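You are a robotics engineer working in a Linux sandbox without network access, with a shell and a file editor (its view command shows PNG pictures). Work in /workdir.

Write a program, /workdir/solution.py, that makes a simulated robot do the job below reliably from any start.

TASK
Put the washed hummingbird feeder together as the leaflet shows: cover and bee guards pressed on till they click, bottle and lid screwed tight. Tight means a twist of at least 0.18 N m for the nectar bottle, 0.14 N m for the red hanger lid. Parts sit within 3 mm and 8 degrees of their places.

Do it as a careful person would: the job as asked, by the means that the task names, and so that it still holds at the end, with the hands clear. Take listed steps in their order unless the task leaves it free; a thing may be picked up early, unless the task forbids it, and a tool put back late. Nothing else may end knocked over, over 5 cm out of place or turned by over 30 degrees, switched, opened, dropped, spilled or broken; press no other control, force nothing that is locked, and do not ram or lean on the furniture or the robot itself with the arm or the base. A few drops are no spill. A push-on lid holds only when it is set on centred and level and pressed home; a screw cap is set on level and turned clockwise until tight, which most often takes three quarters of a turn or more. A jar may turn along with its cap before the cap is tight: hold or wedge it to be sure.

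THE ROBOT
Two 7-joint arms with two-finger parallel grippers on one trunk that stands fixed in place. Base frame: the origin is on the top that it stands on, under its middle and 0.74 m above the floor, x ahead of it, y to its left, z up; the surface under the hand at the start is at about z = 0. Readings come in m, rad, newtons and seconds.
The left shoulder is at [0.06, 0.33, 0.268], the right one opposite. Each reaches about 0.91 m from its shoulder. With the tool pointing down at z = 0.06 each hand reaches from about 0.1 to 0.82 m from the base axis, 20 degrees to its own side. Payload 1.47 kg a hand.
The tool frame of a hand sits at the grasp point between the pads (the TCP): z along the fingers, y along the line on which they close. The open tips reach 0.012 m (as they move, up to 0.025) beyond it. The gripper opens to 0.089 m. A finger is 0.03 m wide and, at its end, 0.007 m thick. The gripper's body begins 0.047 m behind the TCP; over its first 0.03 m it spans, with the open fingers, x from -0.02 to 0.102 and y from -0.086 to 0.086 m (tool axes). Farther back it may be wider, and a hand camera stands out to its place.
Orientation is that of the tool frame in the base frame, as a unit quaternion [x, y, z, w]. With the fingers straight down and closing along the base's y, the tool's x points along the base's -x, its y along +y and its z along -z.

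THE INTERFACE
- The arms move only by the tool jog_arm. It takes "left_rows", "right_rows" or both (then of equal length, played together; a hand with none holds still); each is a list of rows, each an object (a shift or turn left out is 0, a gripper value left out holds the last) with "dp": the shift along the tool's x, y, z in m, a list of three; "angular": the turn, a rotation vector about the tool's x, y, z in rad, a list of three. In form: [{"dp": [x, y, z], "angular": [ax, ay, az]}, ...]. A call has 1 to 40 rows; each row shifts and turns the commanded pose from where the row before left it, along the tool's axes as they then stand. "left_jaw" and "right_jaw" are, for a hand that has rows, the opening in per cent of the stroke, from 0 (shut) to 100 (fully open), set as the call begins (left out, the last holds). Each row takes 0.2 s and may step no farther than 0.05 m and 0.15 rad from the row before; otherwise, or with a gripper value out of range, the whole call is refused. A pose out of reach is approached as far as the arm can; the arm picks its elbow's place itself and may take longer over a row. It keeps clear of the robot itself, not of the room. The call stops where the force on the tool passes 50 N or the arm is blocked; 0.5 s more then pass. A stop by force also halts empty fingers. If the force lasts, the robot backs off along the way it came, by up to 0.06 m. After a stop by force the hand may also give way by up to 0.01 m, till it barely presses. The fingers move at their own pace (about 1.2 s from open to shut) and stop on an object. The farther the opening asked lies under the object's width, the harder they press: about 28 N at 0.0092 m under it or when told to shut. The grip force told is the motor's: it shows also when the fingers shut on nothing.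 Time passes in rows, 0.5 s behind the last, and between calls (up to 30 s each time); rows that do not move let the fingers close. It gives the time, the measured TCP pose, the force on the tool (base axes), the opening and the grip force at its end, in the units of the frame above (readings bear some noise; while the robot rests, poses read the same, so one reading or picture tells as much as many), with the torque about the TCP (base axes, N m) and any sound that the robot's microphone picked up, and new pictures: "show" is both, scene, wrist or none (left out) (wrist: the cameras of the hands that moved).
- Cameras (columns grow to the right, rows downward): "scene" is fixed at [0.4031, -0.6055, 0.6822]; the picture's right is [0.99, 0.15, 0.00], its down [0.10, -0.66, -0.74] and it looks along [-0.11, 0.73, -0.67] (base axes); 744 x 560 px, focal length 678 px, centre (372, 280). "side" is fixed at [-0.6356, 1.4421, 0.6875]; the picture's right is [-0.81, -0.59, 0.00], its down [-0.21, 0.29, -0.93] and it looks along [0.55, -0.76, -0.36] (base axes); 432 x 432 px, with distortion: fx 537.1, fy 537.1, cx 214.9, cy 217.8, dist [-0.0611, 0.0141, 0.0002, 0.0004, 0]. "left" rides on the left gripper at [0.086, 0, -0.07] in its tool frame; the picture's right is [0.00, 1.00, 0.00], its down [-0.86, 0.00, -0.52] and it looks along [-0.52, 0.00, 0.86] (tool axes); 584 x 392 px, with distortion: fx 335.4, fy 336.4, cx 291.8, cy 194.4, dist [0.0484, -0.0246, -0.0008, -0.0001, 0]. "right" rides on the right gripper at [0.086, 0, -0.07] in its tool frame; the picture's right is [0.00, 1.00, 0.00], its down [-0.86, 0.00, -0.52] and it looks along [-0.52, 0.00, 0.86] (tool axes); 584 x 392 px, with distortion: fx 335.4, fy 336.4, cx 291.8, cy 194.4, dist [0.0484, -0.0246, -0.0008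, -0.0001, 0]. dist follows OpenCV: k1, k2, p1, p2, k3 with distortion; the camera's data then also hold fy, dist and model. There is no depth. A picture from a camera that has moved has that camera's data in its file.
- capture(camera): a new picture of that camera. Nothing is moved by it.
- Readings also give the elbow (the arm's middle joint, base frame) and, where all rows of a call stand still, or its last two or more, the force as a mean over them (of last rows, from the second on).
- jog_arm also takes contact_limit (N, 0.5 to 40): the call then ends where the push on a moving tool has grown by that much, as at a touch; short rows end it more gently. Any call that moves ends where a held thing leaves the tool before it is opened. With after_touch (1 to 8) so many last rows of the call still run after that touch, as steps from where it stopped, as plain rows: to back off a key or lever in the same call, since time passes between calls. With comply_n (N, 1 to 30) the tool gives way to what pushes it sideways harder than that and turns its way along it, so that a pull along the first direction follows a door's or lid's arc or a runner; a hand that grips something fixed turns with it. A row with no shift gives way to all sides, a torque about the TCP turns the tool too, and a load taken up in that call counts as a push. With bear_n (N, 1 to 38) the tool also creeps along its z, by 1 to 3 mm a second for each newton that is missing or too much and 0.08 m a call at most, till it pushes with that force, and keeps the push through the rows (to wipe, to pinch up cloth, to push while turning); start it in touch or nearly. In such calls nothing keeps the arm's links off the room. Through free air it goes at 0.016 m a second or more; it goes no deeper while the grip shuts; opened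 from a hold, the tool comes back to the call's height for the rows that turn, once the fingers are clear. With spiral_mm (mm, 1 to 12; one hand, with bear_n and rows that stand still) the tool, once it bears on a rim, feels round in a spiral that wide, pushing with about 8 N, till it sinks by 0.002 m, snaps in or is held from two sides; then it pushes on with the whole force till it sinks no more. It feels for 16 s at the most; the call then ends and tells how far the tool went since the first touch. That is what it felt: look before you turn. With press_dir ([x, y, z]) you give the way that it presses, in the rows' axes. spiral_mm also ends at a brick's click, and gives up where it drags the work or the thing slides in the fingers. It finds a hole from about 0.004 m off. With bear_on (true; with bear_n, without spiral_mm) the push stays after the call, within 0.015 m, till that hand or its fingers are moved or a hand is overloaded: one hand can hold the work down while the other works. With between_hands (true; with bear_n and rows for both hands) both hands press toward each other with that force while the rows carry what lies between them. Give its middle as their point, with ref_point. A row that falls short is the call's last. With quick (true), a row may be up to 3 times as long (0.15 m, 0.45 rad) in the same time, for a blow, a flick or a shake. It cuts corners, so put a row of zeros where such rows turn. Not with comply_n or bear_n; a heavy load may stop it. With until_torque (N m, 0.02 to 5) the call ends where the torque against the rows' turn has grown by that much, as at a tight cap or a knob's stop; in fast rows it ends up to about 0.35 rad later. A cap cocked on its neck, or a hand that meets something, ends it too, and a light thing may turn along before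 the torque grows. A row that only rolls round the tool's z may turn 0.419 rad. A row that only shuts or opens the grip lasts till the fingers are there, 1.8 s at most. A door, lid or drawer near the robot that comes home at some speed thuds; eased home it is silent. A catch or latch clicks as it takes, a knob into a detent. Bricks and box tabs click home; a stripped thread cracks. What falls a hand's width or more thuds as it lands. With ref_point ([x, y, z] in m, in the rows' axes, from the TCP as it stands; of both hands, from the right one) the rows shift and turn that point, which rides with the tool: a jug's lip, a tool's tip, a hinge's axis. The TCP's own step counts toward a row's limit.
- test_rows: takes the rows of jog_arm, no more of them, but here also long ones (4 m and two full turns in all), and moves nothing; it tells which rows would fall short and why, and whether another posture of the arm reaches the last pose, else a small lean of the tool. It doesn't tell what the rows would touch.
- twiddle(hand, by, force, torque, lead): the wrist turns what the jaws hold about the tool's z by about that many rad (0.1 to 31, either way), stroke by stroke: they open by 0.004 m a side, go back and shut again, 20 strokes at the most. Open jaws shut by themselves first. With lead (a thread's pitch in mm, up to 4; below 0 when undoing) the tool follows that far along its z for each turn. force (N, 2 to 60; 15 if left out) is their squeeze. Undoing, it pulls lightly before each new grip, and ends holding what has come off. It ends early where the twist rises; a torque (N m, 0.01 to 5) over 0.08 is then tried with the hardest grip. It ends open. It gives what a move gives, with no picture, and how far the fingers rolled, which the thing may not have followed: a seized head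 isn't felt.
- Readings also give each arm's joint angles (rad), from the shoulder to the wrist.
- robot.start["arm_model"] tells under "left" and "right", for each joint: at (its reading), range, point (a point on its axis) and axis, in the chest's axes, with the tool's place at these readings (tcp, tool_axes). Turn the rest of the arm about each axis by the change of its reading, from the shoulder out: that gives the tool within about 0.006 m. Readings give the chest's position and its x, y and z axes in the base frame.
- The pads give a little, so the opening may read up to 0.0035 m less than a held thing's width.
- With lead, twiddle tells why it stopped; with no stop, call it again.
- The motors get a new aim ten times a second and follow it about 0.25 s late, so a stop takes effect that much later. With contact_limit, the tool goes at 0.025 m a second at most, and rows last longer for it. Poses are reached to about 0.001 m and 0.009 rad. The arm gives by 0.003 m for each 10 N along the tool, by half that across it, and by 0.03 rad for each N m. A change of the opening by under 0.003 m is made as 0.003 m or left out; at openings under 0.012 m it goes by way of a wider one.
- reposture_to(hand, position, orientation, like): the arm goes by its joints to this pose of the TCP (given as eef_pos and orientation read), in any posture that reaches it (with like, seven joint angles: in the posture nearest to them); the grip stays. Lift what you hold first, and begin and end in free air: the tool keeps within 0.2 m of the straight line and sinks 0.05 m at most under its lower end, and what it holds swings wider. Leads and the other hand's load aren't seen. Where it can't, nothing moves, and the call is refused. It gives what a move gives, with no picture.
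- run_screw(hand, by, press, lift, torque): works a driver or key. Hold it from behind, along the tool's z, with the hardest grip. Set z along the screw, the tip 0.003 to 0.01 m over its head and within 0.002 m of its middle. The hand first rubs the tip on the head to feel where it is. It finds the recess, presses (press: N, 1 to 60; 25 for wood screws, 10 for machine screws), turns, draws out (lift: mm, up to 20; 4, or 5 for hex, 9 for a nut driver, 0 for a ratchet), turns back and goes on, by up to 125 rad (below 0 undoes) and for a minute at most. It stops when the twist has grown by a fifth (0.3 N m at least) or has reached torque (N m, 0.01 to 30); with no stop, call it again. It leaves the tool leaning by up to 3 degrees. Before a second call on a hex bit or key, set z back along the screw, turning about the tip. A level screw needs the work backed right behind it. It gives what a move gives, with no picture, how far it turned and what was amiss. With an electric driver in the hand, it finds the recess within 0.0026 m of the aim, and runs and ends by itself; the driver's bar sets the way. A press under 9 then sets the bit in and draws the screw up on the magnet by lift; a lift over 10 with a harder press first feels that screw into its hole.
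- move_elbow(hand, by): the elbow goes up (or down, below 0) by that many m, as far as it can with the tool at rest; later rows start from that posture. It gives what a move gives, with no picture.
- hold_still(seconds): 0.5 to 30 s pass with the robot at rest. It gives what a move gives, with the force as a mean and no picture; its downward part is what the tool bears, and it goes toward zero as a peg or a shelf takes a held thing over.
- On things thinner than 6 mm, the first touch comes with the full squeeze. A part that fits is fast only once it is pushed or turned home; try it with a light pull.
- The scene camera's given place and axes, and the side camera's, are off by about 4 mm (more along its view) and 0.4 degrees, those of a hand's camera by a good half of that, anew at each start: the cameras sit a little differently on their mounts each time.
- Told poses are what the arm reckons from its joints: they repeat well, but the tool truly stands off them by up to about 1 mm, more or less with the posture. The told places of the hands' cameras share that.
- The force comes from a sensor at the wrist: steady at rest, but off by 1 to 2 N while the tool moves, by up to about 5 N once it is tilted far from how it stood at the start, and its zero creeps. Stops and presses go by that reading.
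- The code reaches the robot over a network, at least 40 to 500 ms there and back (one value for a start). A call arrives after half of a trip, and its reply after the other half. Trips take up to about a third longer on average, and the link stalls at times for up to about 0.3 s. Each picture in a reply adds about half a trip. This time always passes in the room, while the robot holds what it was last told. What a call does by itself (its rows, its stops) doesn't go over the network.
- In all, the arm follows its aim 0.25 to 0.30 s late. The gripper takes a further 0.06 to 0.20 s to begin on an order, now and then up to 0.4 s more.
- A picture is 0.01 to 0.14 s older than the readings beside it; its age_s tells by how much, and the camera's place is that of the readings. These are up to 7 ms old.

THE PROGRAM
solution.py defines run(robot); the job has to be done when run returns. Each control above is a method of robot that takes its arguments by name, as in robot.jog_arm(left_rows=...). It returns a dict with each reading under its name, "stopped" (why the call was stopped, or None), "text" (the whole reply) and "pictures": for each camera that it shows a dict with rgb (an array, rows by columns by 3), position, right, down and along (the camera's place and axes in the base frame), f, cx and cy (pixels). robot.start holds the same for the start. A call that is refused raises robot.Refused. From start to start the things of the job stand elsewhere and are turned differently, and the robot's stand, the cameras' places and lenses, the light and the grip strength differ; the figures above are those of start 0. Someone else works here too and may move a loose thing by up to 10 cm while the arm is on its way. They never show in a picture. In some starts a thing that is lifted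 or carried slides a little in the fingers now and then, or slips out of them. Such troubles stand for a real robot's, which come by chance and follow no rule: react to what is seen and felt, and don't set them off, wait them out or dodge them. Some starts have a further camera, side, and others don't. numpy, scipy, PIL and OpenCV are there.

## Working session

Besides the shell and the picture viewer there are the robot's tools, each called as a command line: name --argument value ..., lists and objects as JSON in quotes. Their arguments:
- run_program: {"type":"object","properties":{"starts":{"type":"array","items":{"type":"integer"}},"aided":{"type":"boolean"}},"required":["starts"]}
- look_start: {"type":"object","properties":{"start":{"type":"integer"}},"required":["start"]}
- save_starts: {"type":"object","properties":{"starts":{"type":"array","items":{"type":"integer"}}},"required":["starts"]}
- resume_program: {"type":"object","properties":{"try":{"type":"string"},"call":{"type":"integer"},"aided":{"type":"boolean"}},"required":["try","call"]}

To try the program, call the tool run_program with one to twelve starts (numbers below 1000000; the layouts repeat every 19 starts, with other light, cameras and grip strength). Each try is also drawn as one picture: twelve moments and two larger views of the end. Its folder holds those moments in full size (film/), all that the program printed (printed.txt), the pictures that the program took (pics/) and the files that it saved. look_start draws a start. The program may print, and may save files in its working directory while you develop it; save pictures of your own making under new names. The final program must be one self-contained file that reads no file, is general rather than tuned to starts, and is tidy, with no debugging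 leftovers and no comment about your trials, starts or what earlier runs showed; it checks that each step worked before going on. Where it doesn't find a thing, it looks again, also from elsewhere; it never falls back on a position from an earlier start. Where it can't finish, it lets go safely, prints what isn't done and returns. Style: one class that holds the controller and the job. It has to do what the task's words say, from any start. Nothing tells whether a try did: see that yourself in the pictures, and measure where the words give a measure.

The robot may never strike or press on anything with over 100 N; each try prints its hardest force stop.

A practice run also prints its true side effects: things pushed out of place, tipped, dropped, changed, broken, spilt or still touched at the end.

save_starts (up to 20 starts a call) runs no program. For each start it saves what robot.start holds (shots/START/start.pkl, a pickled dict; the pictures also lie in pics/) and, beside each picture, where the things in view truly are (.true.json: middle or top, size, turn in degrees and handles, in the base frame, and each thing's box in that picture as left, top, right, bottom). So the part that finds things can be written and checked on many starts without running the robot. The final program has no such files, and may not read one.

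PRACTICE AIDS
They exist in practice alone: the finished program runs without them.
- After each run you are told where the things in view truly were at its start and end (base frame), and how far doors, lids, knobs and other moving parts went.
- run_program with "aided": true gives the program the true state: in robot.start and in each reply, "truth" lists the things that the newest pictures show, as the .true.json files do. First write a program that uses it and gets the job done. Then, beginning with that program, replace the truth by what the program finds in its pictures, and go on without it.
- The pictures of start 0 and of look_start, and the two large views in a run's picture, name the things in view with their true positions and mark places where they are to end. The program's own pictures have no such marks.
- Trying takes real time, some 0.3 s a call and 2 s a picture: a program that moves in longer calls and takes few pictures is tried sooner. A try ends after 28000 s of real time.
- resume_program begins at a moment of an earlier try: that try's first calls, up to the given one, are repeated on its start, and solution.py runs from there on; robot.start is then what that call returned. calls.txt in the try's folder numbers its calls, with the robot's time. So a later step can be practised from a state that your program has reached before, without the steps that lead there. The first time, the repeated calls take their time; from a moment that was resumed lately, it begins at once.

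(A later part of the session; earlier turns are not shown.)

```bash
cd /workdir && cat src/30_see* src/40_find*
```

```text
    # ----------------------------------------------------------------- cameras

    def view(self, picture, hand=None):
        """A picture with its camera's pose, and a mask of what the own fingers hide."""
        axes = np.array([picture["right"], picture["down"], picture["along"]], float).T
        view = SimpleNamespace(
            rgb=np.asarray(picture["rgb"], np.float32), hand=hand,
            camera=(np.array(picture["position"], float), Rotation.from_matrix(axes).as_matrix()),
            focal=np.array([picture["f"], picture.get("fy", picture["f"])]),
            centre=np.array([picture["cx"], picture["cy"]]),
            lens=np.array(picture.get("dist", np.zeros(5)), float))
        view.hidden = np.zeros(view.rgb.shape[:2], np.uint8)
        if hand:
            view.tool = self.tool(hand)[0], view.camera[1] @ MOUNT[1].T
            view.gap = self.gap(hand)
            view.camera = chained(view.tool, self.mounts[hand])
            for side in (1, -1):
                pad = np.array([0, view.gap / 2, tip_depth(view.gap)])
                for box in (grid((-0.016, 0.016), (0, 0.009), (0, -0.06)),
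                            grid((-0.016, 0.016), (0, 0.016), (-0.015, -0.06)),
                            np.r_[grid((-0.02, 0.02), (0, 0.02), (-0.03,)), grid((-0.02, 0.02), (0, 0.05), (-0.06,))]):
                    self.hide(view, placed(view.tool, (box + pad) * [1, side, 1]))
        return view

    def hide(self, view, points):
        """Mask the part of a picture that a convex solid covers."""
        pixels = self.project(view, points)
        pixels = pixels[np.isfinite(pixels).all(axis=1)]
        if len(pixels) > 2:
            corners = cv2.convexHull(np.round(pixels).astype(np.int32))
            cv2.fillConvexPoly(view.hidden, corners, 1)
            cv2.polylines(view.hidden, [corners], True, 1, 5)

    def without(self, view, parts):
        """A picture with these parts masked as well."""
        bare = SimpleNamespace(**{**vars(view), "hidden": view.hidden.copy()})
        for part in parts:
            self.hide(bare, placed(part.pose, bulk_points(part.kind)))
        return bare

    @staticmethod
    def project(view, points):
        """The pixels of points; not a number for points behind the camera."""
        x, y, z = np.moveaxis((np.asarray(points) - view.camera[0]) @ view.camera[1], -1, 0)
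        z = np.where(z > 0.01, z, np.nan)
        x, y = x / z, y / z
        square = np.minimum(x * x + y * y, 1.5)
        k1, k2, p1, p2, k3 = view.lens
        stretch = 1 + square * (k1 + square * (k2 + square * k3))
        return view.centre + view.focal * np.stack([
            x * stretch + 2 * p1 * x * y + p2 * (square + 2 * x * x),
            y * stretch + 2 * p2 * x * y + p1 * (square + 2 * y * y)], axis=-1)

    @staticmethod
    def unproject(view, pixels, height):
        """Where the rays through pixels meet the level plane at this height."""
        matrix = np.r_[np.c_[np.diag(view.focal), view.centre], [UP]]
        flat = cv2.undistortPoints(np.array(pixels, float).reshape(-1, 1, 2), matrix, view.lens)[:, 0]
        rays = np.c_[flat, np.ones(len(flat))] @ view.camera[1].T
        return view.camera[0] + rays * ((height - view.camera[0][2]) / rays[:, 2])[:, None]

    @staticmethod
    def sample(image, pixels):
        pixels = np.nan_to_num(pixels, nan=-9.0)
        return map_coordinates(image, [pixels[..., 1], pixels[..., 0]], order=1, mode="nearest")

    def shows(self, view, pixels):
        """Which pixels lie in the picture and are not masked."""
        pixels = np.nan_to_num(pixels, nan=-9.0)
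        inside = ((pixels > 3) & (pixels < np.array(view.hidden.shape[::-1]) - 4)).all(axis=-1)
        return inside & (self.sample(view.hidden, pixels) == 0)

    # ---------------------------------------------------------------- outlines

    def contour(self, view, points):
        """Points along the outline of a convex solid, their outward normals in the
        picture, and a function that tells how far outside it any pixels lie."""
        pixels = self.project(view, points)
        if not np.isfinite(pixels).all():
            return np.zeros((0, 3)), np.zeros((0, 2)), lambda others: np.full(len(others), np.inf)
        first = cv2.convexHull(pixels.astype(np.float32), returnPoints=False)[:, 0]
        second = np.roll(first, -1)
        sides = pixels[second] - pixels[first]
        lengths = np.linalg.norm(sides, axis=1) + 1e-9
        normals = sides[:, ::-1] * [1, -1] / lengths[:, None]
        normals *= np.sign(np.sum(normals * (pixels[first] - pixels.mean(axis=0)), axis=1))[:, None]
        ends = np.cumsum(lengths)
        along = np.linspace(0, ends[-1], int(np.clip(ends[-1] / 3, 20, 160)), endpoint=False)
        side = np.searchsorted(ends, along)
        share = ((ends[side] - along) / lengths[side])[:, None]
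        offsets = np.sum(normals * pixels[first], axis=1)
        return (points[first[side]] * share + points[second[side]] * (1 - share), normals[side],
                lambda others: (others @ normals.T - offsets).max(axis=1))

    def outline(self, view, kind, pose):
        """The points where a part borders on its ground, and normals that leave the part."""
        looks, found = LOOKS[kind], []
        for name, sign in (("solids", 1), ("holes", -1)):
            contours = [self.contour(view, placed(pose, points)) for points in looks.get(name, ())]
            for own in contours:
                pixels = self.project(view, own[0])
                bare = np.ones(len(pixels), bool)
                for other in contours:
                    if other is not own:
                        bare &= sign * other[2](pixels) > -0.1
                found.append((own[0][bare], sign * own[1][bare]))
        for points, sign in looks.get("rims", ()):
            own = self.contour(view, placed(pose, points))
            found.append((own[0], sign * own[1]))
        points, normals = (np.vstack(column) for column in zip(*found))
        return points, normals

    def edges(self, image, pixels, normals, reach):
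        """How far along each normal the image falls most steeply, and how steeply."""
        steps = np.arange(-reach - 1.5, reach + 1.6, 0.5)
        line = pixels[:, None] + steps[:, None] * normals[:, None]
        across = normals[:, None, ::-1] * [0.8, -0.8]
        profile = sum(self.sample(image, line + k * across) for k in (-1, 0, 1)) / 3
        fall = np.maximum(profile[:, :-3] + profile[:, 1:-2] - profile[:, 2:-1] - profile[:, 3:], 0) / 2
        steps = steps[1:-2] + 0.25
        best = np.argmax((fall * np.exp(-0.5 * (steps / reach) ** 2))[:, 1:-1], axis=1) + 1
        before, peak, after = (fall[np.arange(len(pixels)), best + k] for k in (-1, 0, 1))
        between = np.clip(0.5 * (before - after) / np.minimum(before - 2 * peak + after, -1e-6), -1, 1)
        return steps[best] + 0.5 * between, peak

    def match(self, view, image, outline, pose, spread, reach, contrast=6.0, grain=1.0):
        """Shift and turn a pose till its outline lies on the edges of the image.

        spread tells how far it may be off along and about the base axes, reach how
        far the edges may lie, in grains of so many pixels. The result holds the
        pose, the share of the outline that is in sight and the share of that which
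        lies on an edge.
        """
        spread, moved = np.array(spread, float), np.zeros(6)
        result = SimpleNamespace(pose=pose, seen=0.0, quality=0.0, contrast=0.0)
        for radius in (reach, max(reach * 0.6, 2), max(reach * 0.3, 2), 2, 1.5):
            points, normals = outline(pose)
            pixels = self.project(view, points)
            shown = self.shows(view, pixels)
            if shown.sum() < 8:
                return result
            points, normals, pixels = points[shown], normals[shown], pixels[shown]
            offsets, strength = self.edges(image, pixels, grain * normals, radius)
            motions = [*np.eye(3), *(np.cross(axis, points - pose[0]) for axis in np.eye(3))]
            slopes = np.array([np.sum((self.project(view, points + 1e-4 * motion) - pixels) * normals, axis=1)
                               for motion in motions]).T * 1e4 * spread / grain
            step = np.zeros(6)
            for width in np.geomspace(radius, max(0.4, radius / 5), 6):
                weights = np.clip(strength / (2 * contrast), 0, 1) ** 2 / (1 + ((offsets - slopes @ step) / width) ** 2)
                weighted = slopes.T * weights
                step = np.linalg.solve(weighted @ slopes + 2 * np.eye(6), weighted @ offsets - 2 * moved)
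            moved += step
            pose = pose[0] + (step * spread)[:3], turn((step * spread)[3:]) @ pose[1]
        good = (np.abs(offsets - slopes @ step) < 1.0) & (strength > contrast)
        return SimpleNamespace(pose=pose, seen=shown.mean(), quality=good.mean(), contrast=np.median(strength))

    def fit(self, view, kind, pose, within=0.004, spread=None):
        """Match a part of this kind that lies within some distance of a pose."""
        if spread is None:
            spread = [0.02, 0.02, 0, 0, 0, 0.5 if kind in RESTS else 0]
        scale = view.focal[0] / np.linalg.norm(middle(pose, kind) - view.camera[0])
        grain = max(1.0, 0.0005 * scale)
        return self.match(view, view.rgb @ np.float32(LOOKS[kind]["colour"]), lambda at: self.outline(view, kind, at),
                          pose, spread, max(2.5, within * scale / grain), LOOKS[kind].get("contrast", 6), grain)

    def darkness(self, view, kind, pose):
        """How much darker than its rim the bore is that a part in this pose shows; 0 if it shows none."""
        toward = (view.camera[0] - pose[0]) @ pose[1][:, 2] / np.linalg.norm(view.camera[0] - pose[0])
        for radius, height, side in LOOKS[kind].get("bores", ()):
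            if side * toward > 0.3:
                points = placed(pose, rings((0.55 * radius, height), (radius + 1.7, height), points=12))
                bore, rim = np.split(self.sample(view.rgb[..., 1], self.project(view, points)) + 1, 2)
                return max(1 - np.percentile(bore, 70) / np.percentile(rim, 20), -0.2)
        return 0.0

    def calibrate(self, view):
        """The camera's true place on its hand as the open fingers show it, and the match's quality."""
        bare = SimpleNamespace(**{**vars(view), "hidden": 0 * view.hidden, "camera": MOUNT})
        pad = np.array([0, view.gap / 2, tip_depth(view.gap)])
        sides = [(side, (np.linspace(*edge) + pad) * [1, side, 1]) for side in (1, -1) for edge in FINGER_EDGES]

        def outline(pose):
            normals = []
            for side, points in sides:
                pixels = self.project(bare, placed(pose, np.r_[points, [(pad + [0, 0.004, -0.01]) * [1, side, 1]]]))
                normal = (pixels[-2] - pixels[0])[::-1] * [1, -1]
                normal *= np.sign(normal @ (pixels[0] - pixels[-1])) / np.linalg.norm(normal)
                normals += [normal] * len(points)
            return placed(pose, np.vstack([points for _, points in sides])), np.array(normals)

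        black = -16 * np.sqrt(view.rgb.mean(axis=2))
        found = max((self.match(bare, black, outline, (shift, np.eye(3)), [0.01] * 3 + [0.008] * 3, 14)
                     for shift in grid((-0.003, 0.003), (-0.003, 0.003), (0,))), key=lambda match: match.quality)
        return chained(inverse(found.pose), MOUNT), found.quality

    def port_marks(self, view, pose, tops=PORTS):
        """Correct the cover's pose by the dark holes in its ports; None if too few show."""
        scale = view.focal[0] / np.linalg.norm(placed(pose, tops).mean(axis=0) - view.camera[0])
        red = view.rgb[..., 0]
        disc = cv2.getStructuringElement(cv2.MORPH_ELLIPSE, (int(0.004 * scale) | 1,) * 2)
        pits = cv2.morphologyEx(red, cv2.MORPH_BLACKHAT, disc)
        smooth = cv2.GaussianBlur(pits, (0, 0), 0.0007 * scale) * (1 - view.hidden)
        trials = [(pose[0] + shift, pose[1] @ turn(angle * UP))
                  for angle in np.arange(-45, 45, 1.0) * DEGREE
                  for shift in grid((-0.001, 0, 0.001), (-0.001, 0, 0.001), (0,))]
        pixels = self.project(view, np.array([placed(trial, tops) for trial in trials]))
        pose = trials[int(np.argmax((np.sqrt(self.sample(smooth, pixels)) * self.shows(view, pixels)).sum(axis=1)))]
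        size = int(0.0022 * scale) + 1
        window = np.stack(np.meshgrid(*[np.arange(-size, size + 0.1, 0.5)] * 2), axis=-1).reshape(-1, 2)
        marks = {}
        for index, top in enumerate(placed(pose, tops)):
            pixel = self.project(view, top)
            if not self.shows(view, pixel + window).all():
                continue
            depths = self.sample(smooth, pixel + window)
            if depths.max() > 18:
                pixels = pixel + window[np.argmax(depths)] + window
                weights = np.maximum(self.sample(pits, pixels) - 0.5 * depths.max(), 0) + 1e-9
                mark = self.unproject(view, weights @ pixels / weights.sum(), top[2])[0]
                if apart(mark, top) < 0.0015:
                    marks[index] = mark
        if len(marks) < 2:
            return None
        seen, model = np.array(list(marks.values())), placed(pose, tops[list(marks)])
        arms, targets = model - model.mean(axis=0), seen - seen.mean(axis=0)
        twist = turn(np.arctan2(np.cross(arms, targets)[:, 2].sum(), np.sum(arms * targets)) * UP)
        pose = seen.mean(axis=0) + twist @ (pose[0] - model.mean(axis=0)), twist @ pose[1]
        return SimpleNamespace(pose=pose, marks=marks,
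                               error=np.abs(placed(pose, tops[list(marks)]) - seen).max())

    # ---------------------------------------------------------- finding things

    def screen(self, view):
        """Mask what the robot, its loads and the leaflet hide of the table."""
        balls = [self.stand] + [self.robot_balls(hand) for hand in HANDS if hand != view.hand]
        circle = rings((1200, 0), points=10)
        for *centre, radius in np.vstack(balls):
            ray = centre - view.camera[0]
            facing = Rotation.align_vectors([ray], [UP])[0].as_matrix()
            if ray @ view.camera[1][:, 2] > 0.3 * np.linalg.norm(ray):
                self.hide(view, placed((centre, facing), circle * max(radius, 0.01)))
        for part in filter(None, self.held.values()):
            for piece in PERCH_PIECES if part.kind == "perch" else [bulk_points(part.kind)]:
                self.hide(view, placed(self.carried(part), piece))
        if self.leaflet is not None:
            foot = grid((-1.05, 1.05), (-1.1, 1), (0,)) * LEAFLET
            top = grid((-1.05, 1.05), (0.4,), (1.04,)) * LEAFLET
            corners = placed(self.leaflet, np.r_[foot, top])
            self.hide(view, np.vstack([np.linspace(first, second, 12) for first in corners for second in corners]))
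        return view

    def overhead(self, view, image, height, cell):
        """An image laid onto the map at this height, and the cells that it shows."""
        xs, ys = (np.arange(0, size, cell) + corner for corner, size in zip(MAP_CORNER, MAP_SIZE))
        points = np.stack(np.broadcast_arrays(xs[:, None], ys, height), axis=-1)
        pixels = np.nan_to_num(self.project(view, points), nan=-9.0).clip(-9, 9999).astype(np.float32)
        return (cv2.remap(image, pixels, None, cv2.INTER_LINEAR),
                cv2.remap(1 - view.hidden, pixels, None, cv2.INTER_NEAREST) > 0)

    def find_leaflet(self, views):
        """The leaflet's pose by its red drawings on white paper, and the votes for it."""
        cell, spots = 0.008, on_sheet(RED_SPOTS + BLANK_SPOTS)
        layers = [0] * len(spots)
        for view in views:
            rgb = cv2.GaussianBlur(view.rgb, (0, 0), 1)
            logs = np.log(rgb + 8)
            span = view.focal[0] * 0.01 / max(np.linalg.norm(view.camera[0] - [0.5, 0, 0.1]), 0.4)
            red = cv2.GaussianBlur(np.clip((logs[..., 0] - logs[..., 1:].max(axis=2) - 0.2) / 0.3, 0, 1), (0, 0), span)
            blue = logs[..., 2] - np.median(logs[..., 2])
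            pale = np.clip(2.5 - np.ptp(logs, axis=2) / 0.15, 0, 1) * np.clip(blue / 0.4 + 0.5, 0, 1)
            drawn = np.minimum(np.sqrt(red) * cv2.GaussianBlur(pale, (0, 0), 3 * span) / 0.35, 1)
            for index, spot in enumerate(spots):
                image, bias = (drawn, 0.3) if index < len(RED_SPOTS) else (pale * (1 - red) ** 2, 0.8)
                laid, shown = self.overhead(view, image, spot[2], cell)
                layers[index] = layers[index] + (laid - bias) * shown
        most, pose = -np.inf, None
        for yaw in np.arange(0, 360, 2) * DEGREE:
            votes = sum(np.roll(layer, np.round(-spot[:2] / cell).astype(int), (0, 1))
                        for layer, spot in zip(layers, spots @ turn(yaw * UP).T))
            peak = np.unravel_index(np.argmax(votes), votes.shape)
            if votes[peak] > most:
                most, pose = votes[peak], (np.r_[MAP_CORNER + cell * np.array(peak), 0], turn(yaw * UP))
        return pose, most

    def refine_leaflet(self, view):
        sheet = on_sheet(list(product(np.linspace(-210, 210, 9), np.linspace(0, 300, 7))))
        found = self.match(view, view.rgb[..., 2], lambda at: self.contour(view, placed(at, sheet))[:2],
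                           self.leaflet, [0.004, 0.004, 0, 0, 0, 0.04], 9, contrast=12)
        if found.quality * found.seen > 0.2:
            self.leaflet = found.pose

    def blobs(self, view, kinds):
        """Kinds and places of whatever has the colour and size of one of these kinds, the plainest first."""
        cell, plane = 0.0025, 0.012
        laid, shown = self.overhead(view, np.log(cv2.GaussianBlur(view.rgb, (0, 0), 0.8) + 8), plane, cell)
        shown = shown.astype(np.float32)
        radii = np.hypot(*np.mgrid[-35:36, -35:36]) * cell
        for kind in kinds:
            inner, outer, height, least = BLOBS[kind]
            tint, means, sure = laid @ np.float32(LOOKS[kind]["colour"]) * shown, [], shown > 0
            for low, high in (inner, outer):
                ring = np.float32((radii >= low) & (radii <= high))
                cover = cv2.filter2D(shown, -1, ring / ring.sum(), borderType=cv2.BORDER_CONSTANT)
                total = cv2.filter2D(tint, -1, ring / ring.sum(), borderType=cv2.BORDER_CONSTANT)
                means.append(total / np.maximum(cover, 0.1))
                sure &= cover > 0.5
            excess = (means[0] - means[1]) * sure
            peaks = np.argwhere((excess > least) & (excess == maximum_filter(excess, int(2 * outer[1] / cell))))
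            spots = np.c_[MAP_CORNER + cell * peaks, np.full(len(peaks), plane)]
            spots += (spots - view.camera[0]) * (plane - height) / (view.camera[0][2] - plane)
            reach = cdist(spots[:, :2], [self.shoulder(hand)[:2] for hand in HANDS]).min(axis=1)
            strengths = excess[tuple(peaks.T)] * (reach < 0.95) * (self.from_leaflet(spots) > -0.02)
            for index in np.argsort(-strengths)[:COUNT[kind] + 4]:
                if strengths[index] > 0:
                    yield kind, spots[index] * [1, 1, 0]

    def rail(self, view):
        """The match of the perch's green rail, by which the feeder shows whatever is on it."""
        cell, logs = 0.0025, np.log(cv2.GaussianBlur(view.rgb, (0, 0), 0.8) + 8)
        green = np.clip((logs[..., 1] - logs[..., ::2].mean(axis=2)) / 0.25, 0, 1)
        laid, shown = self.overhead(view, green, 0.006, cell)
        beside = np.abs(np.hypot(*np.mgrid[-40:41, -40:41]) * cell - 0.0824)
        votes = cv2.filter2D(laid * shown, -1, np.float32((beside < 0.003) - 0.5 * (np.abs(beside - 0.011) < 0.003)))
        peak = np.unravel_index(np.argmax(votes), votes.shape)
        return self.fit(view, "rail", (np.r_[MAP_CORNER + cell * np.array(peak), 0], np.eye(3)), 0.004)

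    def fit_unturned(self, view, kind, spot):
        """Match a part near a spot, however it is turned; one that was lost may also have toppled."""
        def merit(found):
            return found.quality + 0.6 * self.darkness(view, kind, found.pose) - doubt * is_toppled(kind, found.pose)

        doubt = max(np.linalg.norm(spot - view.camera[0]) - 0.15, 0.05)
        within, matches = 0.003 + 0.1 * BULK[kind][0][0] + 0.005 * (kind == "bottle"), []
        for tilt in RESTS.get(kind, (0,))[:None if kind in self.missed else 1]:
            yaws = range(0, 360, 30) if tilt % 180 else (0, 24, 48) if kind == "flower" else (0,)
            poses = [resting(kind, spot, tipped(yaw * DEGREE, tilt * DEGREE)) for yaw in yaws]
            rough = sorted((self.fit(view, kind, pose, within) for pose in poses), key=merit)
            matches += rough[-1:] + [self.fit(view, kind, found.pose, within) for found in rough[-3:]]
        return max(matches, key=merit)

    def credible(self, view, kind, found):
        """Whether a match is good enough to be taken for a part."""
        if kind == "flower":
            return found.seen > 0.55 and found.quality > 0.7 and found.contrast > 35
        if kind == "guard":
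            pixels = self.project(view, placed(found.pose, rings((5.5, 7), points=12)))
            red, green, blue = (np.median(self.sample(view.rgb[..., channel], pixels)) for channel in range(3))
            if min(red, green) < 1.35 * blue or green < 0.5 * red:
                return False
        return found.seen > 0.5 and found.quality > 0.45

    @staticmethod
    def sure(part):
        return part.trust > 0.5 and part.blur < 0.008

    def loose(self, kind):
        return [part for part in self.parts if part.kind == kind and not part.fitted]

    def fitted(self, kind):
        return [part for part in self.parts if part.kind == kind and part.fitted]

    def anchor(self):
        """The part by which the feeder is known: its uppermost large one."""
        return next((parts[0] for parts in map(self.fitted, ("cover", "perch", "basin")) if parts), None)

    def feeder(self):
        """The feeder's pose: the middle of its underside, with x toward a port."""
        anchor = self.anchor()
        return anchor.pose[0] * [1, 1, 0], anchor.pose[1]

    def relocate(self, part, pose):
        """Note where a part is; the feeder moves as one."""
        motion = chained(pose, inverse(part.pose))
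        for other in self.parts:
            if part.fitted and other.fitted:
                other.pose = chained(motion, other.pose)
        part.pose = pose

    def forget(self, part):
        self.missed[part.kind] = middle(self.carried(part), part.kind)
        self.parts.remove(part)
        self.held = {hand: None if load is part else load for hand, load in self.held.items()}

    def notice(self, view):
        """Bring the list of parts up to date with a picture; tell which loose ones it shows."""
        self.screen(view)
        anchor, sighted = self.anchor(), []
        built = [part for part in self.parts if part.fitted and self.fitted("perch")]
        if built:
            found = self.rail(view)
            if found.quality > 0.35 and found.seen > 0.25:
                found.pose = raised(found.pose, anchor.pose[0][2])
                self.enter(view, anchor.kind, found, anchor)
        busy = Counter(part.kind for part in built + list(filter(None, self.held.values())))
        for kind, spot in self.blobs(self.without(view, built), [kind for kind in BLOBS if busy[kind] < COUNT[kind]]):
            if all(apart(spot, middle(part.pose, part.kind)) > 0.8 * BULK[part.kind][0][0] + 0.005
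                   for part in built + sighted):
                found = self.fit_unturned(view, kind, spot)
                if self.credible(view, kind, found):
                    sighted.append(self.enter(view, kind, found, anchor if kind == "basin" else None))
        for part in list(self.parts):
            if part not in sighted and part not in self.held.values() and not part.fitted:
                found = self.fit(view, part.kind, part.pose, part.blur + self.blur(view, part.pose))
                if found.seen > 0.9 and found.quality < 0.3 and self.blur(view, part.pose) < 1.5 * part.blur + 0.006:
                    self.forget(part)
        return sighted

    @staticmethod
    def blur(view, pose):
        """How far off a place may be that this picture tells."""
        return 0.012 * np.linalg.norm(pose[0] - view.camera[0]) + (0 if view.hand else 0.005)

    def enter(self, view, kind, found, part=None):
        """Enter a sighting in the list, as a known part's or a new one's."""
        blur, spot = self.blur(view, found.pose), middle(found.pose, kind)
        part = part or next((part for part in self.loose(kind) if part not in self.held.values() and apart(
            middle(part.pose, kind), spot) < 1.2 * BULK[kind][0][0] + part.blur + blur), None)
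        if part is None:
            part = SimpleNamespace(number=next(self.numbers), kind=kind, pose=found.pose, fitted=False,
                                   blur=blur, trust=0.0, awkward=0, tight=False,
                                   grip=None, in_hand=None, gripped=None, load=0.0)
            self.parts.append(part)
        if blur <= 1.3 * part.blur or apart(middle(part.pose, kind), spot) > blur + part.blur:
            self.relocate(part, (found.pose[0], found.pose[1] if kind in RESTS else part.pose[1]))
            part.blur = blur
        part.trust = max(part.trust, found.quality - 10 * blur)
        return part

    def peer(self, spot, turned=0.0):
        """A picture of a spot from a hand high over it, or None if no hand can take one."""
        options = []
        for hand, tilt, aside, distance in product(HANDS, (30, 15, 45, 0, 60), (0, 0.7, -0.7, 1.5, -1.5), (0.45, 0.33)):
            rotation = heading(azimuth(spot - self.shoulder(hand)) + aside + turned, tilt * DEGREE)
            position = spot - distance * (rotation @ MOUNT[1])[:, 2] - rotation @ MOUNT[0]
            cost = abs(tilt - 30) / 100 + abs(aside) / 5 - distance + 2 * bool(self.held[hand])
            options.append((cost + apart(spot, self.shoulder(hand)), hand, [(position, rotation)]))
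        plan = self.choose(self.plans(options, STROKE, margin=0.04))
        if plan is None:
            return None
        self.travel(plan)
        return self.open_look(plan.hand)

    def open_look(self, hand, pose=None):
        """Take a picture, with an empty hand wide open; its fingers then show how the camera sits."""
        if self.held[hand]:
            return self.look(hand, pose)
        if self.gap(hand) < STROKE - 0.003:
            self.jog(hand, gap=STROKE)
        view = self.look(hand, pose)
        self.adjust_mount(view)
        return view

    def adjust_mount(self, view):
        mount, quality = self.calibrate(view)
        known = self.calibrations[view.hand]
        known.append((quality, *mount[0], *turn_between(MOUNT[1], mount[1])))
        best = np.median([entry[1:] for entry in known if entry[0] > max(known)[0] - 0.12], axis=0)
        self.mounts[view.hand] = best[:3], turn(best[3:]) @ MOUNT[1]
        view.camera = chained(view.tool, self.mounts[view.hand])

    def scene(self):
        return self.view(self.call("capture", camera="scene")["pictures"]["scene"])

    def search(self, done, near):
        """Look over the table, outward from a spot and twice over, till something is done."""
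        if not done():
            self.notice(self.scene())
        for turned in (0.0, 1.2):
            spots = grid(np.arange(0, 0.95, 0.07), np.arange(-0.84, 0.85, 0.07), (0.01,))
            reach = cdist(spots[:, :2], [self.shoulder(hand)[:2] for hand in HANDS]).min(axis=1)
            spots = spots[(reach > 0.08) & (reach < 0.9) & (self.from_leaflet(spots) > 0.01)]
            while len(spots) and not done():
                first = spots[np.argmin(np.linalg.norm(spots - near, axis=1))]
                distances = np.linalg.norm(spots - first, axis=1)
                view = self.peer(spots[distances < 0.18].mean(axis=0), turned)
                unseen = distances > 0.08
                if view is not None:
                    self.refine_leaflet(view)
                    self.notice(view)
                    unseen &= ~self.shows(view, self.project(view, spots[:, None] + rings((30, 0), points=4))).all(axis=1)
                    if not done():
                        self.notice(self.scene())
                spots = spots[unseen]
        return done()

    def survey(self):
        """Find the leaflet, then the parts."""
        pictures = self.readings["pictures"]
        views = [self.view(pictures[name], name if name in HANDS else None)
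                 for name in ("side", "scene", *HANDS) if name in pictures]
        for view in views[-2:]:
            self.adjust_mount(view)
        views = [self.screen(view) for view in views]
        pose, votes = self.find_leaflet(views)
        for hand in HANDS * 3:
            if votes > 9.5:
                break
            position, rotation = self.tool(hand)
            roll = turn([0, 0, -1.3 * np.sign(self.joints(hand)[6] * self.forward(hand, self.joints(hand))[2][6] @ rotation[:, 2])])
            views.append(self.screen(self.look(hand, (np.r_[position[:2], 0.38], rotation @ roll))))
            pose, votes = self.find_leaflet(views)
        self.note_leaflet(pose)
        for view in views:
            self.refine_leaflet(view)
        for view in views["side" in pictures:]:
            self.notice(view)
        if self.search(lambda: all(sum(map(self.sure, self.loose(kind))) >= COUNT[kind] for kind in COUNT),
                       np.mean([part.pose[0] for part in self.parts] or [self.leaflet[0]], axis=0)):
            self.parts = list(filter(self.sure, self.parts))
        self.tabletop += [part.pose[0] for part in filter(self.sure, self.parts)]
        self.tabletop += list(placed(self.leaflet, grid((-1, 1), (0,), (0,)) * LEAFLET))
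```

```bash
cd /workdir && cat src/50_hold*
```

```text
    # ------------------------------------------------------ taking and putting

    def holder(self, part):
        return next((hand for hand in HANDS if self.held[hand] is part), None)

    def carried(self, part):
        """Where a part is now, be it in a hand or not."""
        hand = self.holder(part)
        return chained(self.tool(hand), part.in_hand) if hand else part.pose

    def builders(self, spot, spare=0.0):
        """The hands that can do all the work on a feeder at this spot, or that much off it."""
        def able(hand):
            out = azimuth(spot - self.shoulder(hand))
            return 0.26 + spare < apart(spot, self.shoulder(hand)) < 0.65 - spare and all(
                self.postures(hand, [(spot + aside * level(out) + height * UP, heading(out))])
                for aside, height in ((-0.041 - spare, 0.06), (0.041 + spare, 0.13), (spare, 0.24)))

        return [hand for hand in HANDS if able(hand)]

    @staticmethod
    def grasps(kind, pose, purpose):
        """Tool poses that grip a part, each with a cost, in order to "fit" it to the feeder,
        to "right" it where it has toppled, or just to "move" it from an awkward place."""
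        grip, own, foot = grip_for(kind, pose), azimuth(pose[1][:, 0]), azimuth(-pose[1][:, 2])
        if purpose == ("fit" if is_toppled(kind, pose) else "right"):
            return
        if kind == "bottle":
            fitting = purpose == "fit"
            ways = product((0,), (45, 38, 52), (0,)) if fitting else product((0, np.pi), (0, 20, 40, -20), (0, 15, -15))
            for about, tilt, roll in ways:
                rotation = turn(roll * DEGREE * level(foot)) @ heading(foot + about, tilt * DEGREE)
                position = placed(pose, [0, 0, 0.08 if fitting else 0.068]) - 0.008 * rotation[:, 2]
                yield (abs(tilt - 45 * fitting) + 2 * abs(roll)) / 50, (position, rotation)
            return
        first, step = dict(cover=(own + np.pi / 4, 90), flower=(own + np.pi / 2, 36)).get(kind, (0, 15))
        if is_toppled(kind, pose):
            first, step = (0, 15) if pose[1][2, 2] < -0.9 else (foot, 360 if purpose == "right" else 180)
        tilts = dict(fit=(0,), right=(55,) if kind == "flower" else (55, 45), move=(0, 12, 22, 33, 45, 55))[purpose]
        aside = dict(perch=0.0577, basin=0.0545).get(kind, 0)
        for yaw, tilt, side in product(first + np.arange(0, 360, step) * DEGREE, tilts, (1, -1) if aside else (1,)):
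            rotation, tips = heading(yaw, tilt * DEGREE), [0, 0, tip_depth(grip.width + 0.006 * (kind == "seal"))]
            spot = middle(pose, kind) * [1, 1, 0] + side * aside * rotation[:, 1] + grip.tips * UP
            if kind == "lid" and is_toppled(kind, pose):
                spot, tips = middle(pose, kind), [0, 0, 0.008]
            elif tilt:
                tips[0] = -0.015
                spot -= 0.0024 / np.tan(2 * tilt * DEGREE) * level(yaw)
                spot[2] = 0.0012 if grip.tips < 0.003 else grip.tips
            yield abs(tilt - tilts[0]) / 50, (spot - rotation @ tips, rotation)

    def grasp_plans(self, part, hands, purpose, pose=None):
        pose = pose or part.pose
        grip = grip_for(part.kind, pose)
        options = [(cost + abs(apart(tool[0], self.shoulder(hand)) - 0.45) + 0.5 * apart(tool[0], self.tool(hand)[0]),
                    hand, [raised(tool, grip.over), raised(tool, 0.02), tool])
                   for cost, tool in self.grasps(part.kind, pose, purpose) for hand in hands]
        return self.plans(options, grip.open, [part])

    def measure(self, view, part):
        """Measure a loose part in a near picture; tell how far it was off."""
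        before = part.pose
        if part not in self.notice(view) and part not in self.parts:
            raise Setback(f"the {part.kind} is no longer where it was")
        found = self.fit(view, part.kind, part.pose, 0.003)
        if found.quality < 0.35:
            self.forget(part)
            raise Setback(f"the {part.kind} does not show where it was")
        part.pose, part.blur = found.pose, self.blur(view, found.pose)
        if part.kind == "cover":
            marks = self.port_marks(view, part.pose)
            part.pose = marks.pose if marks else part.pose
        return apart(before[0], part.pose[0])

    def approach(self, part, hands, purpose):
        """Bring a hand over a part, till a look shows that it is well placed to grip it."""
        plan = self.choose(self.grasp_plans(part, hands, purpose))
        for _ in range(6):
            if plan is None:
                return None
            hand = plan.hand
            self.travel(plan)
            self.measure(self.open_look(hand, plan.poses[0]), part)
            plan = (self.choose(self.grasp_plans(part, [hand], purpose))
                    or self.choose(self.grasp_plans(part, hands, purpose)))
            if plan and plan.hand == hand and self.is_near(hand, plan.poses[0], 0.018, 0.4):
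                return plan
        raise Setback(f"the hand does not get lined up with the {part.kind}")

    def pick(self, part, hands, purpose):
        """Take a loose part and lift it; tell whether any of these hands has a grip on it."""
        plan = self.approach(part, hands, purpose)
        if plan is None:
            return False
        hand, grip, hold = plan.hand, grip_for(part.kind, part.pose), chained(inverse(part.pose), plan.poses[-1])
        self.jog(hand, plan.poses[0], gap=grip.open)
        view = self.look(hand, raised(plan.poses[-1], BULK[part.kind][-1][2] + 0.012 if part.kind != "bottle" else 0.055), step=0.015)
        found = self.fit(view, part.kind, part.pose, 0.003)
        if found.quality < 0.3 or apart(found.pose[0], part.pose[0]) > 0.004:
            raise Setback(f"the {part.kind} has moved")
        part.pose = found.pose
        tool = chained(part.pose, hold)
        self.align(hand, raised(tool, self.tool(hand)[0][2] - tool[0][2] - 0.008))
        if self.jog(hand, tool, step=0.004, still=2, contact_limit=6) and self.tool(hand)[0][2] > tool[0][2] + 0.002:
            raise Setback(f"the fingers met something on their way to the {part.kind}")
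        self.jog(hand, gap=grip.shut)
        view = self.look(hand)
        if abs(self.gap(hand) - grip.width) > min(0.003, 0.5 * grip.width):
            self.forget(part)
            raise Setback(f"the fingers did not get hold of the {part.kind}")
        part.in_hand = chained(inverse(view.tool), part.pose)
        if part.kind not in ("perch", "basin"):
            part.in_hand[0][1] = 0
        found = self.fit(view, part.kind, chained(view.tool, part.in_hand), 0.002)
        if found.quality > 0.5 and part.kind != "seal":
            part.in_hand = chained(inverse(view.tool), found.pose)
        self.held[hand], part.grip, part.gripped = part, grip, view
        if not self.check_hold(self.look(hand, raised(tool, grip.over), step=0.012), part) and purpose == "fit":
            raise Setback(f"the {part.kind} has slid in the fingers")
        return True

    def sighted_hold(self, view, part):
        """How a large part sits in the fingers, as a picture shows it."""
        def fit(pose):
            return self.fit(own, part.kind, pose, 0.003, spread)

        own = SimpleNamespace(**{**vars(view), "camera": chained(inverse(view.tool), view.camera)})
        spread = [0.01, 0.0005, 0.01, 0.005, 0.15, 0.005] if part.kind == "bottle" else [0.003] * 3 + [0.05] * 3
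        best = first = fit(part.in_hand)
        for _ in range(3 * (part.kind == "bottle" or best.quality < 0.45)):
            slides = [(shift, turn([0, angle, 0])) for shift in grid((-0.004, 0.004), (0,), (-0.004, 0.004))
                      for angle in (-0.09, 0.09)]
            best = max([best] + [fit(chained(slide, best.pose)) for slide in slides], key=lambda found: found.quality)
        return best if best.quality > first.quality + 0.12 else first

    def steadiness(self, view, part):
        """How well a held part's edges lie where they lay when it was gripped, less how well they do elsewhere."""
        def ridges(picture):
            slopes = np.linalg.norm(np.gradient(cv2.GaussianBlur(np.sqrt(picture.rgb), (0, 0), 1), axis=0), axis=2)
            slopes = slopes / (slopes + 0.3)
            return slopes - cv2.blur(slopes, (1, 13))

        own = SimpleNamespace(**{**vars(view), "hidden": 0 * view.hidden})
        self.hide(own, placed(self.carried(part), bulk_points(part.kind)))
        area, shifts = own.hidden > view.hidden, np.arange(-25, 26)
        before, now = ridges(part.gripped)[area], ridges(view)
        likeness = np.array([np.corrcoef(before, np.roll(now, shift, axis=0)[area])[0, 1] for shift in shifts])
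        return likeness[np.abs(shifts) < 3].max() - likeness[np.abs(shifts) > 3].max()

    def check_hold(self, view, part):
        """See how a part now sits in the fingers; tell whether that is known well enough to fit it."""
        part.load = self.load(view.hand)
        if part.kind not in ("perch", "basin", "bottle"):
            return self.steadiness(view, part) > -0.05
        found = self.sighted_hold(view, part)
        if found.quality > 0.45:
            part.in_hand = found.pose
        return found.quality > 0.35

    def release(self, hand, gap):
        part, self.held[hand] = self.held[hand], None
        part.pose = chained(self.tool(hand), part.in_hand)
        self.jog(hand, gap=gap)

    def free_spots(self, part, radius):
        """Spots on the table, among the things on it, that have this much room round them."""
        spots = grid(np.arange(0.1, 0.8, 0.02), np.arange(-0.6, 0.6, 0.02), (0.004,))
        spots = spots[Delaunay(np.array(self.tabletop)[:, :2]).find_simplex(spots[:, :2]) >= 0]
        stand = cdist(spots[:, :2], self.stand[self.stand[:, 2] < 0.15, :2]).min(axis=1)
        room = np.min([self.from_parts(spots, [part]), self.from_leaflet(spots) - 0.04, stand - 0.13], axis=0)
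        if part.kind != "basin":
            room = np.minimum(room, np.linalg.norm(spots - self.feeder()[0], axis=1) - 0.09)
        return spots[room > radius] * [1, 1, 0]

    def over_spot(self, part, spot, rotation):
        """The tool pose in which a held part, turned so, or else the hand, is about to touch the table at a spot."""
        tool = chained(resting(part.kind, spot, rotation), inverse(part.in_hand))
        balls = self.hand_balls(tool, part.grip.width)
        return raised(tool, max(0, *(balls[:, 3] + 0.009 * (balls[:, 3] > 0.015) - balls[:, 2])))

    def put_down(self, part, spots, suits, righting=False):
        """Set a held part down as it lay, or else turned over, on the first of these spots that suits."""
        hand, grip, rotation = self.holder(part), part.grip, part.pose[1]
        if righting:
            rotation = turn(-RIGHTING[part.kind] * DEGREE * part.gripped.tool[1][:, 1]) @ rotation
        for spot in spots:
            # A part that ends up on its side is best taken again with its underside facing away from the arm.
            out, options = level(azimuth(spot - self.shoulder(hand))), []
            for turned in (turn(yaw * UP) @ rotation for yaw in np.arange(0, 360, 30) * DEGREE):
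                tool = self.over_spot(part, spot, turned)
                options.append((0.5 * turned[:, 2] @ out, hand, [raised(tool, grip.over), tool]))
            plan = self.choose(plan for plan in self.plans(options, grip.open, margin=0.008)
                               if suits(settled(part.kind, chained(plan.poses[-1], part.in_hand))))
            if plan:
                break
        else:
            raise Setback(f"there is no free spot for the {part.kind}")
        self.travel(plan)
        self.check_hold(self.look(hand, plan.poses[0]), part)
        self.jog(hand, raised(plan.poses[-1], 0.02), step=0.015)
        self.lower(hand, 0.024, 3)
        self.release(hand, grip.open)
        self.lift(hand, grip.over, step=0.015)
        part.pose, part.blur = settled(part.kind, part.pose), 0.007
        if righting:
            self.forget(part)

    def set_aside(self, part, righting=False):
        """Put a held part where it can be taken well for what comes next."""
        def cost(spot):
            reach = min(max(abs(apart(spot, self.shoulder(hand)) - 0.46), 0.13) for hand in hands)
            return apart(spot, here) + 3 * reach + 2 * max(0.28 - spot[0], 0)

        def suits(pose):
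            return self.choose(self.grasp_plans(part, hands, "right" if is_toppled(part.kind, pose) else "fit", pose))

        hands, here = self.builders(self.feeder()[0]) or HANDS, middle(self.carried(part), part.kind)
        radius = 0.06 if part.kind == "bottle" else 0.04 if righting else BULK[part.kind][0][0]
        spots = [spot for margin in (0.03, 0.012) for spot in sorted(self.free_spots(part, radius + margin), key=cost)[:40]]
        self.put_down(part, spots, suits, righting)

    def find(self, kind):
        """The likeliest loose part of a kind; it is looked for if none is known that can be taken."""
        self.search(lambda: any(part.awkward < 2 for part in self.loose(kind)), self.missed.get(kind, self.leaflet[0]))
        if not self.loose(kind):
            raise Setback(f"no {kind} is to be seen")
        site = self.feeder()[0] if self.anchor() else self.leaflet[0]
        return max(self.loose(kind), key=lambda part: (
            min(part.trust, 0.6) - 0.1 * apart(part.pose[0], site) - part.awkward))

    def fetch(self, kind):
        """Take a part of this kind so that it can be fitted; it may first have to be righted or moved."""
        for _ in range(8):
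            part = self.find(kind)
            if self.pick(part, self.builders(self.feeder()[0]) or HANDS, "fit"):
                return part
            if self.pick(part, HANDS, "right"):
                self.set_aside(part, righting=True)
            elif self.pick(part, HANDS, "move"):
                self.set_aside(part)
            else:
                part.awkward += 1
                if view := self.peer(part.pose[0]):
                    self.notice(view)
                raise Setback(f"the {kind} is out of reach")
        raise Setback(f"there is no room to grip the {kind}")
```

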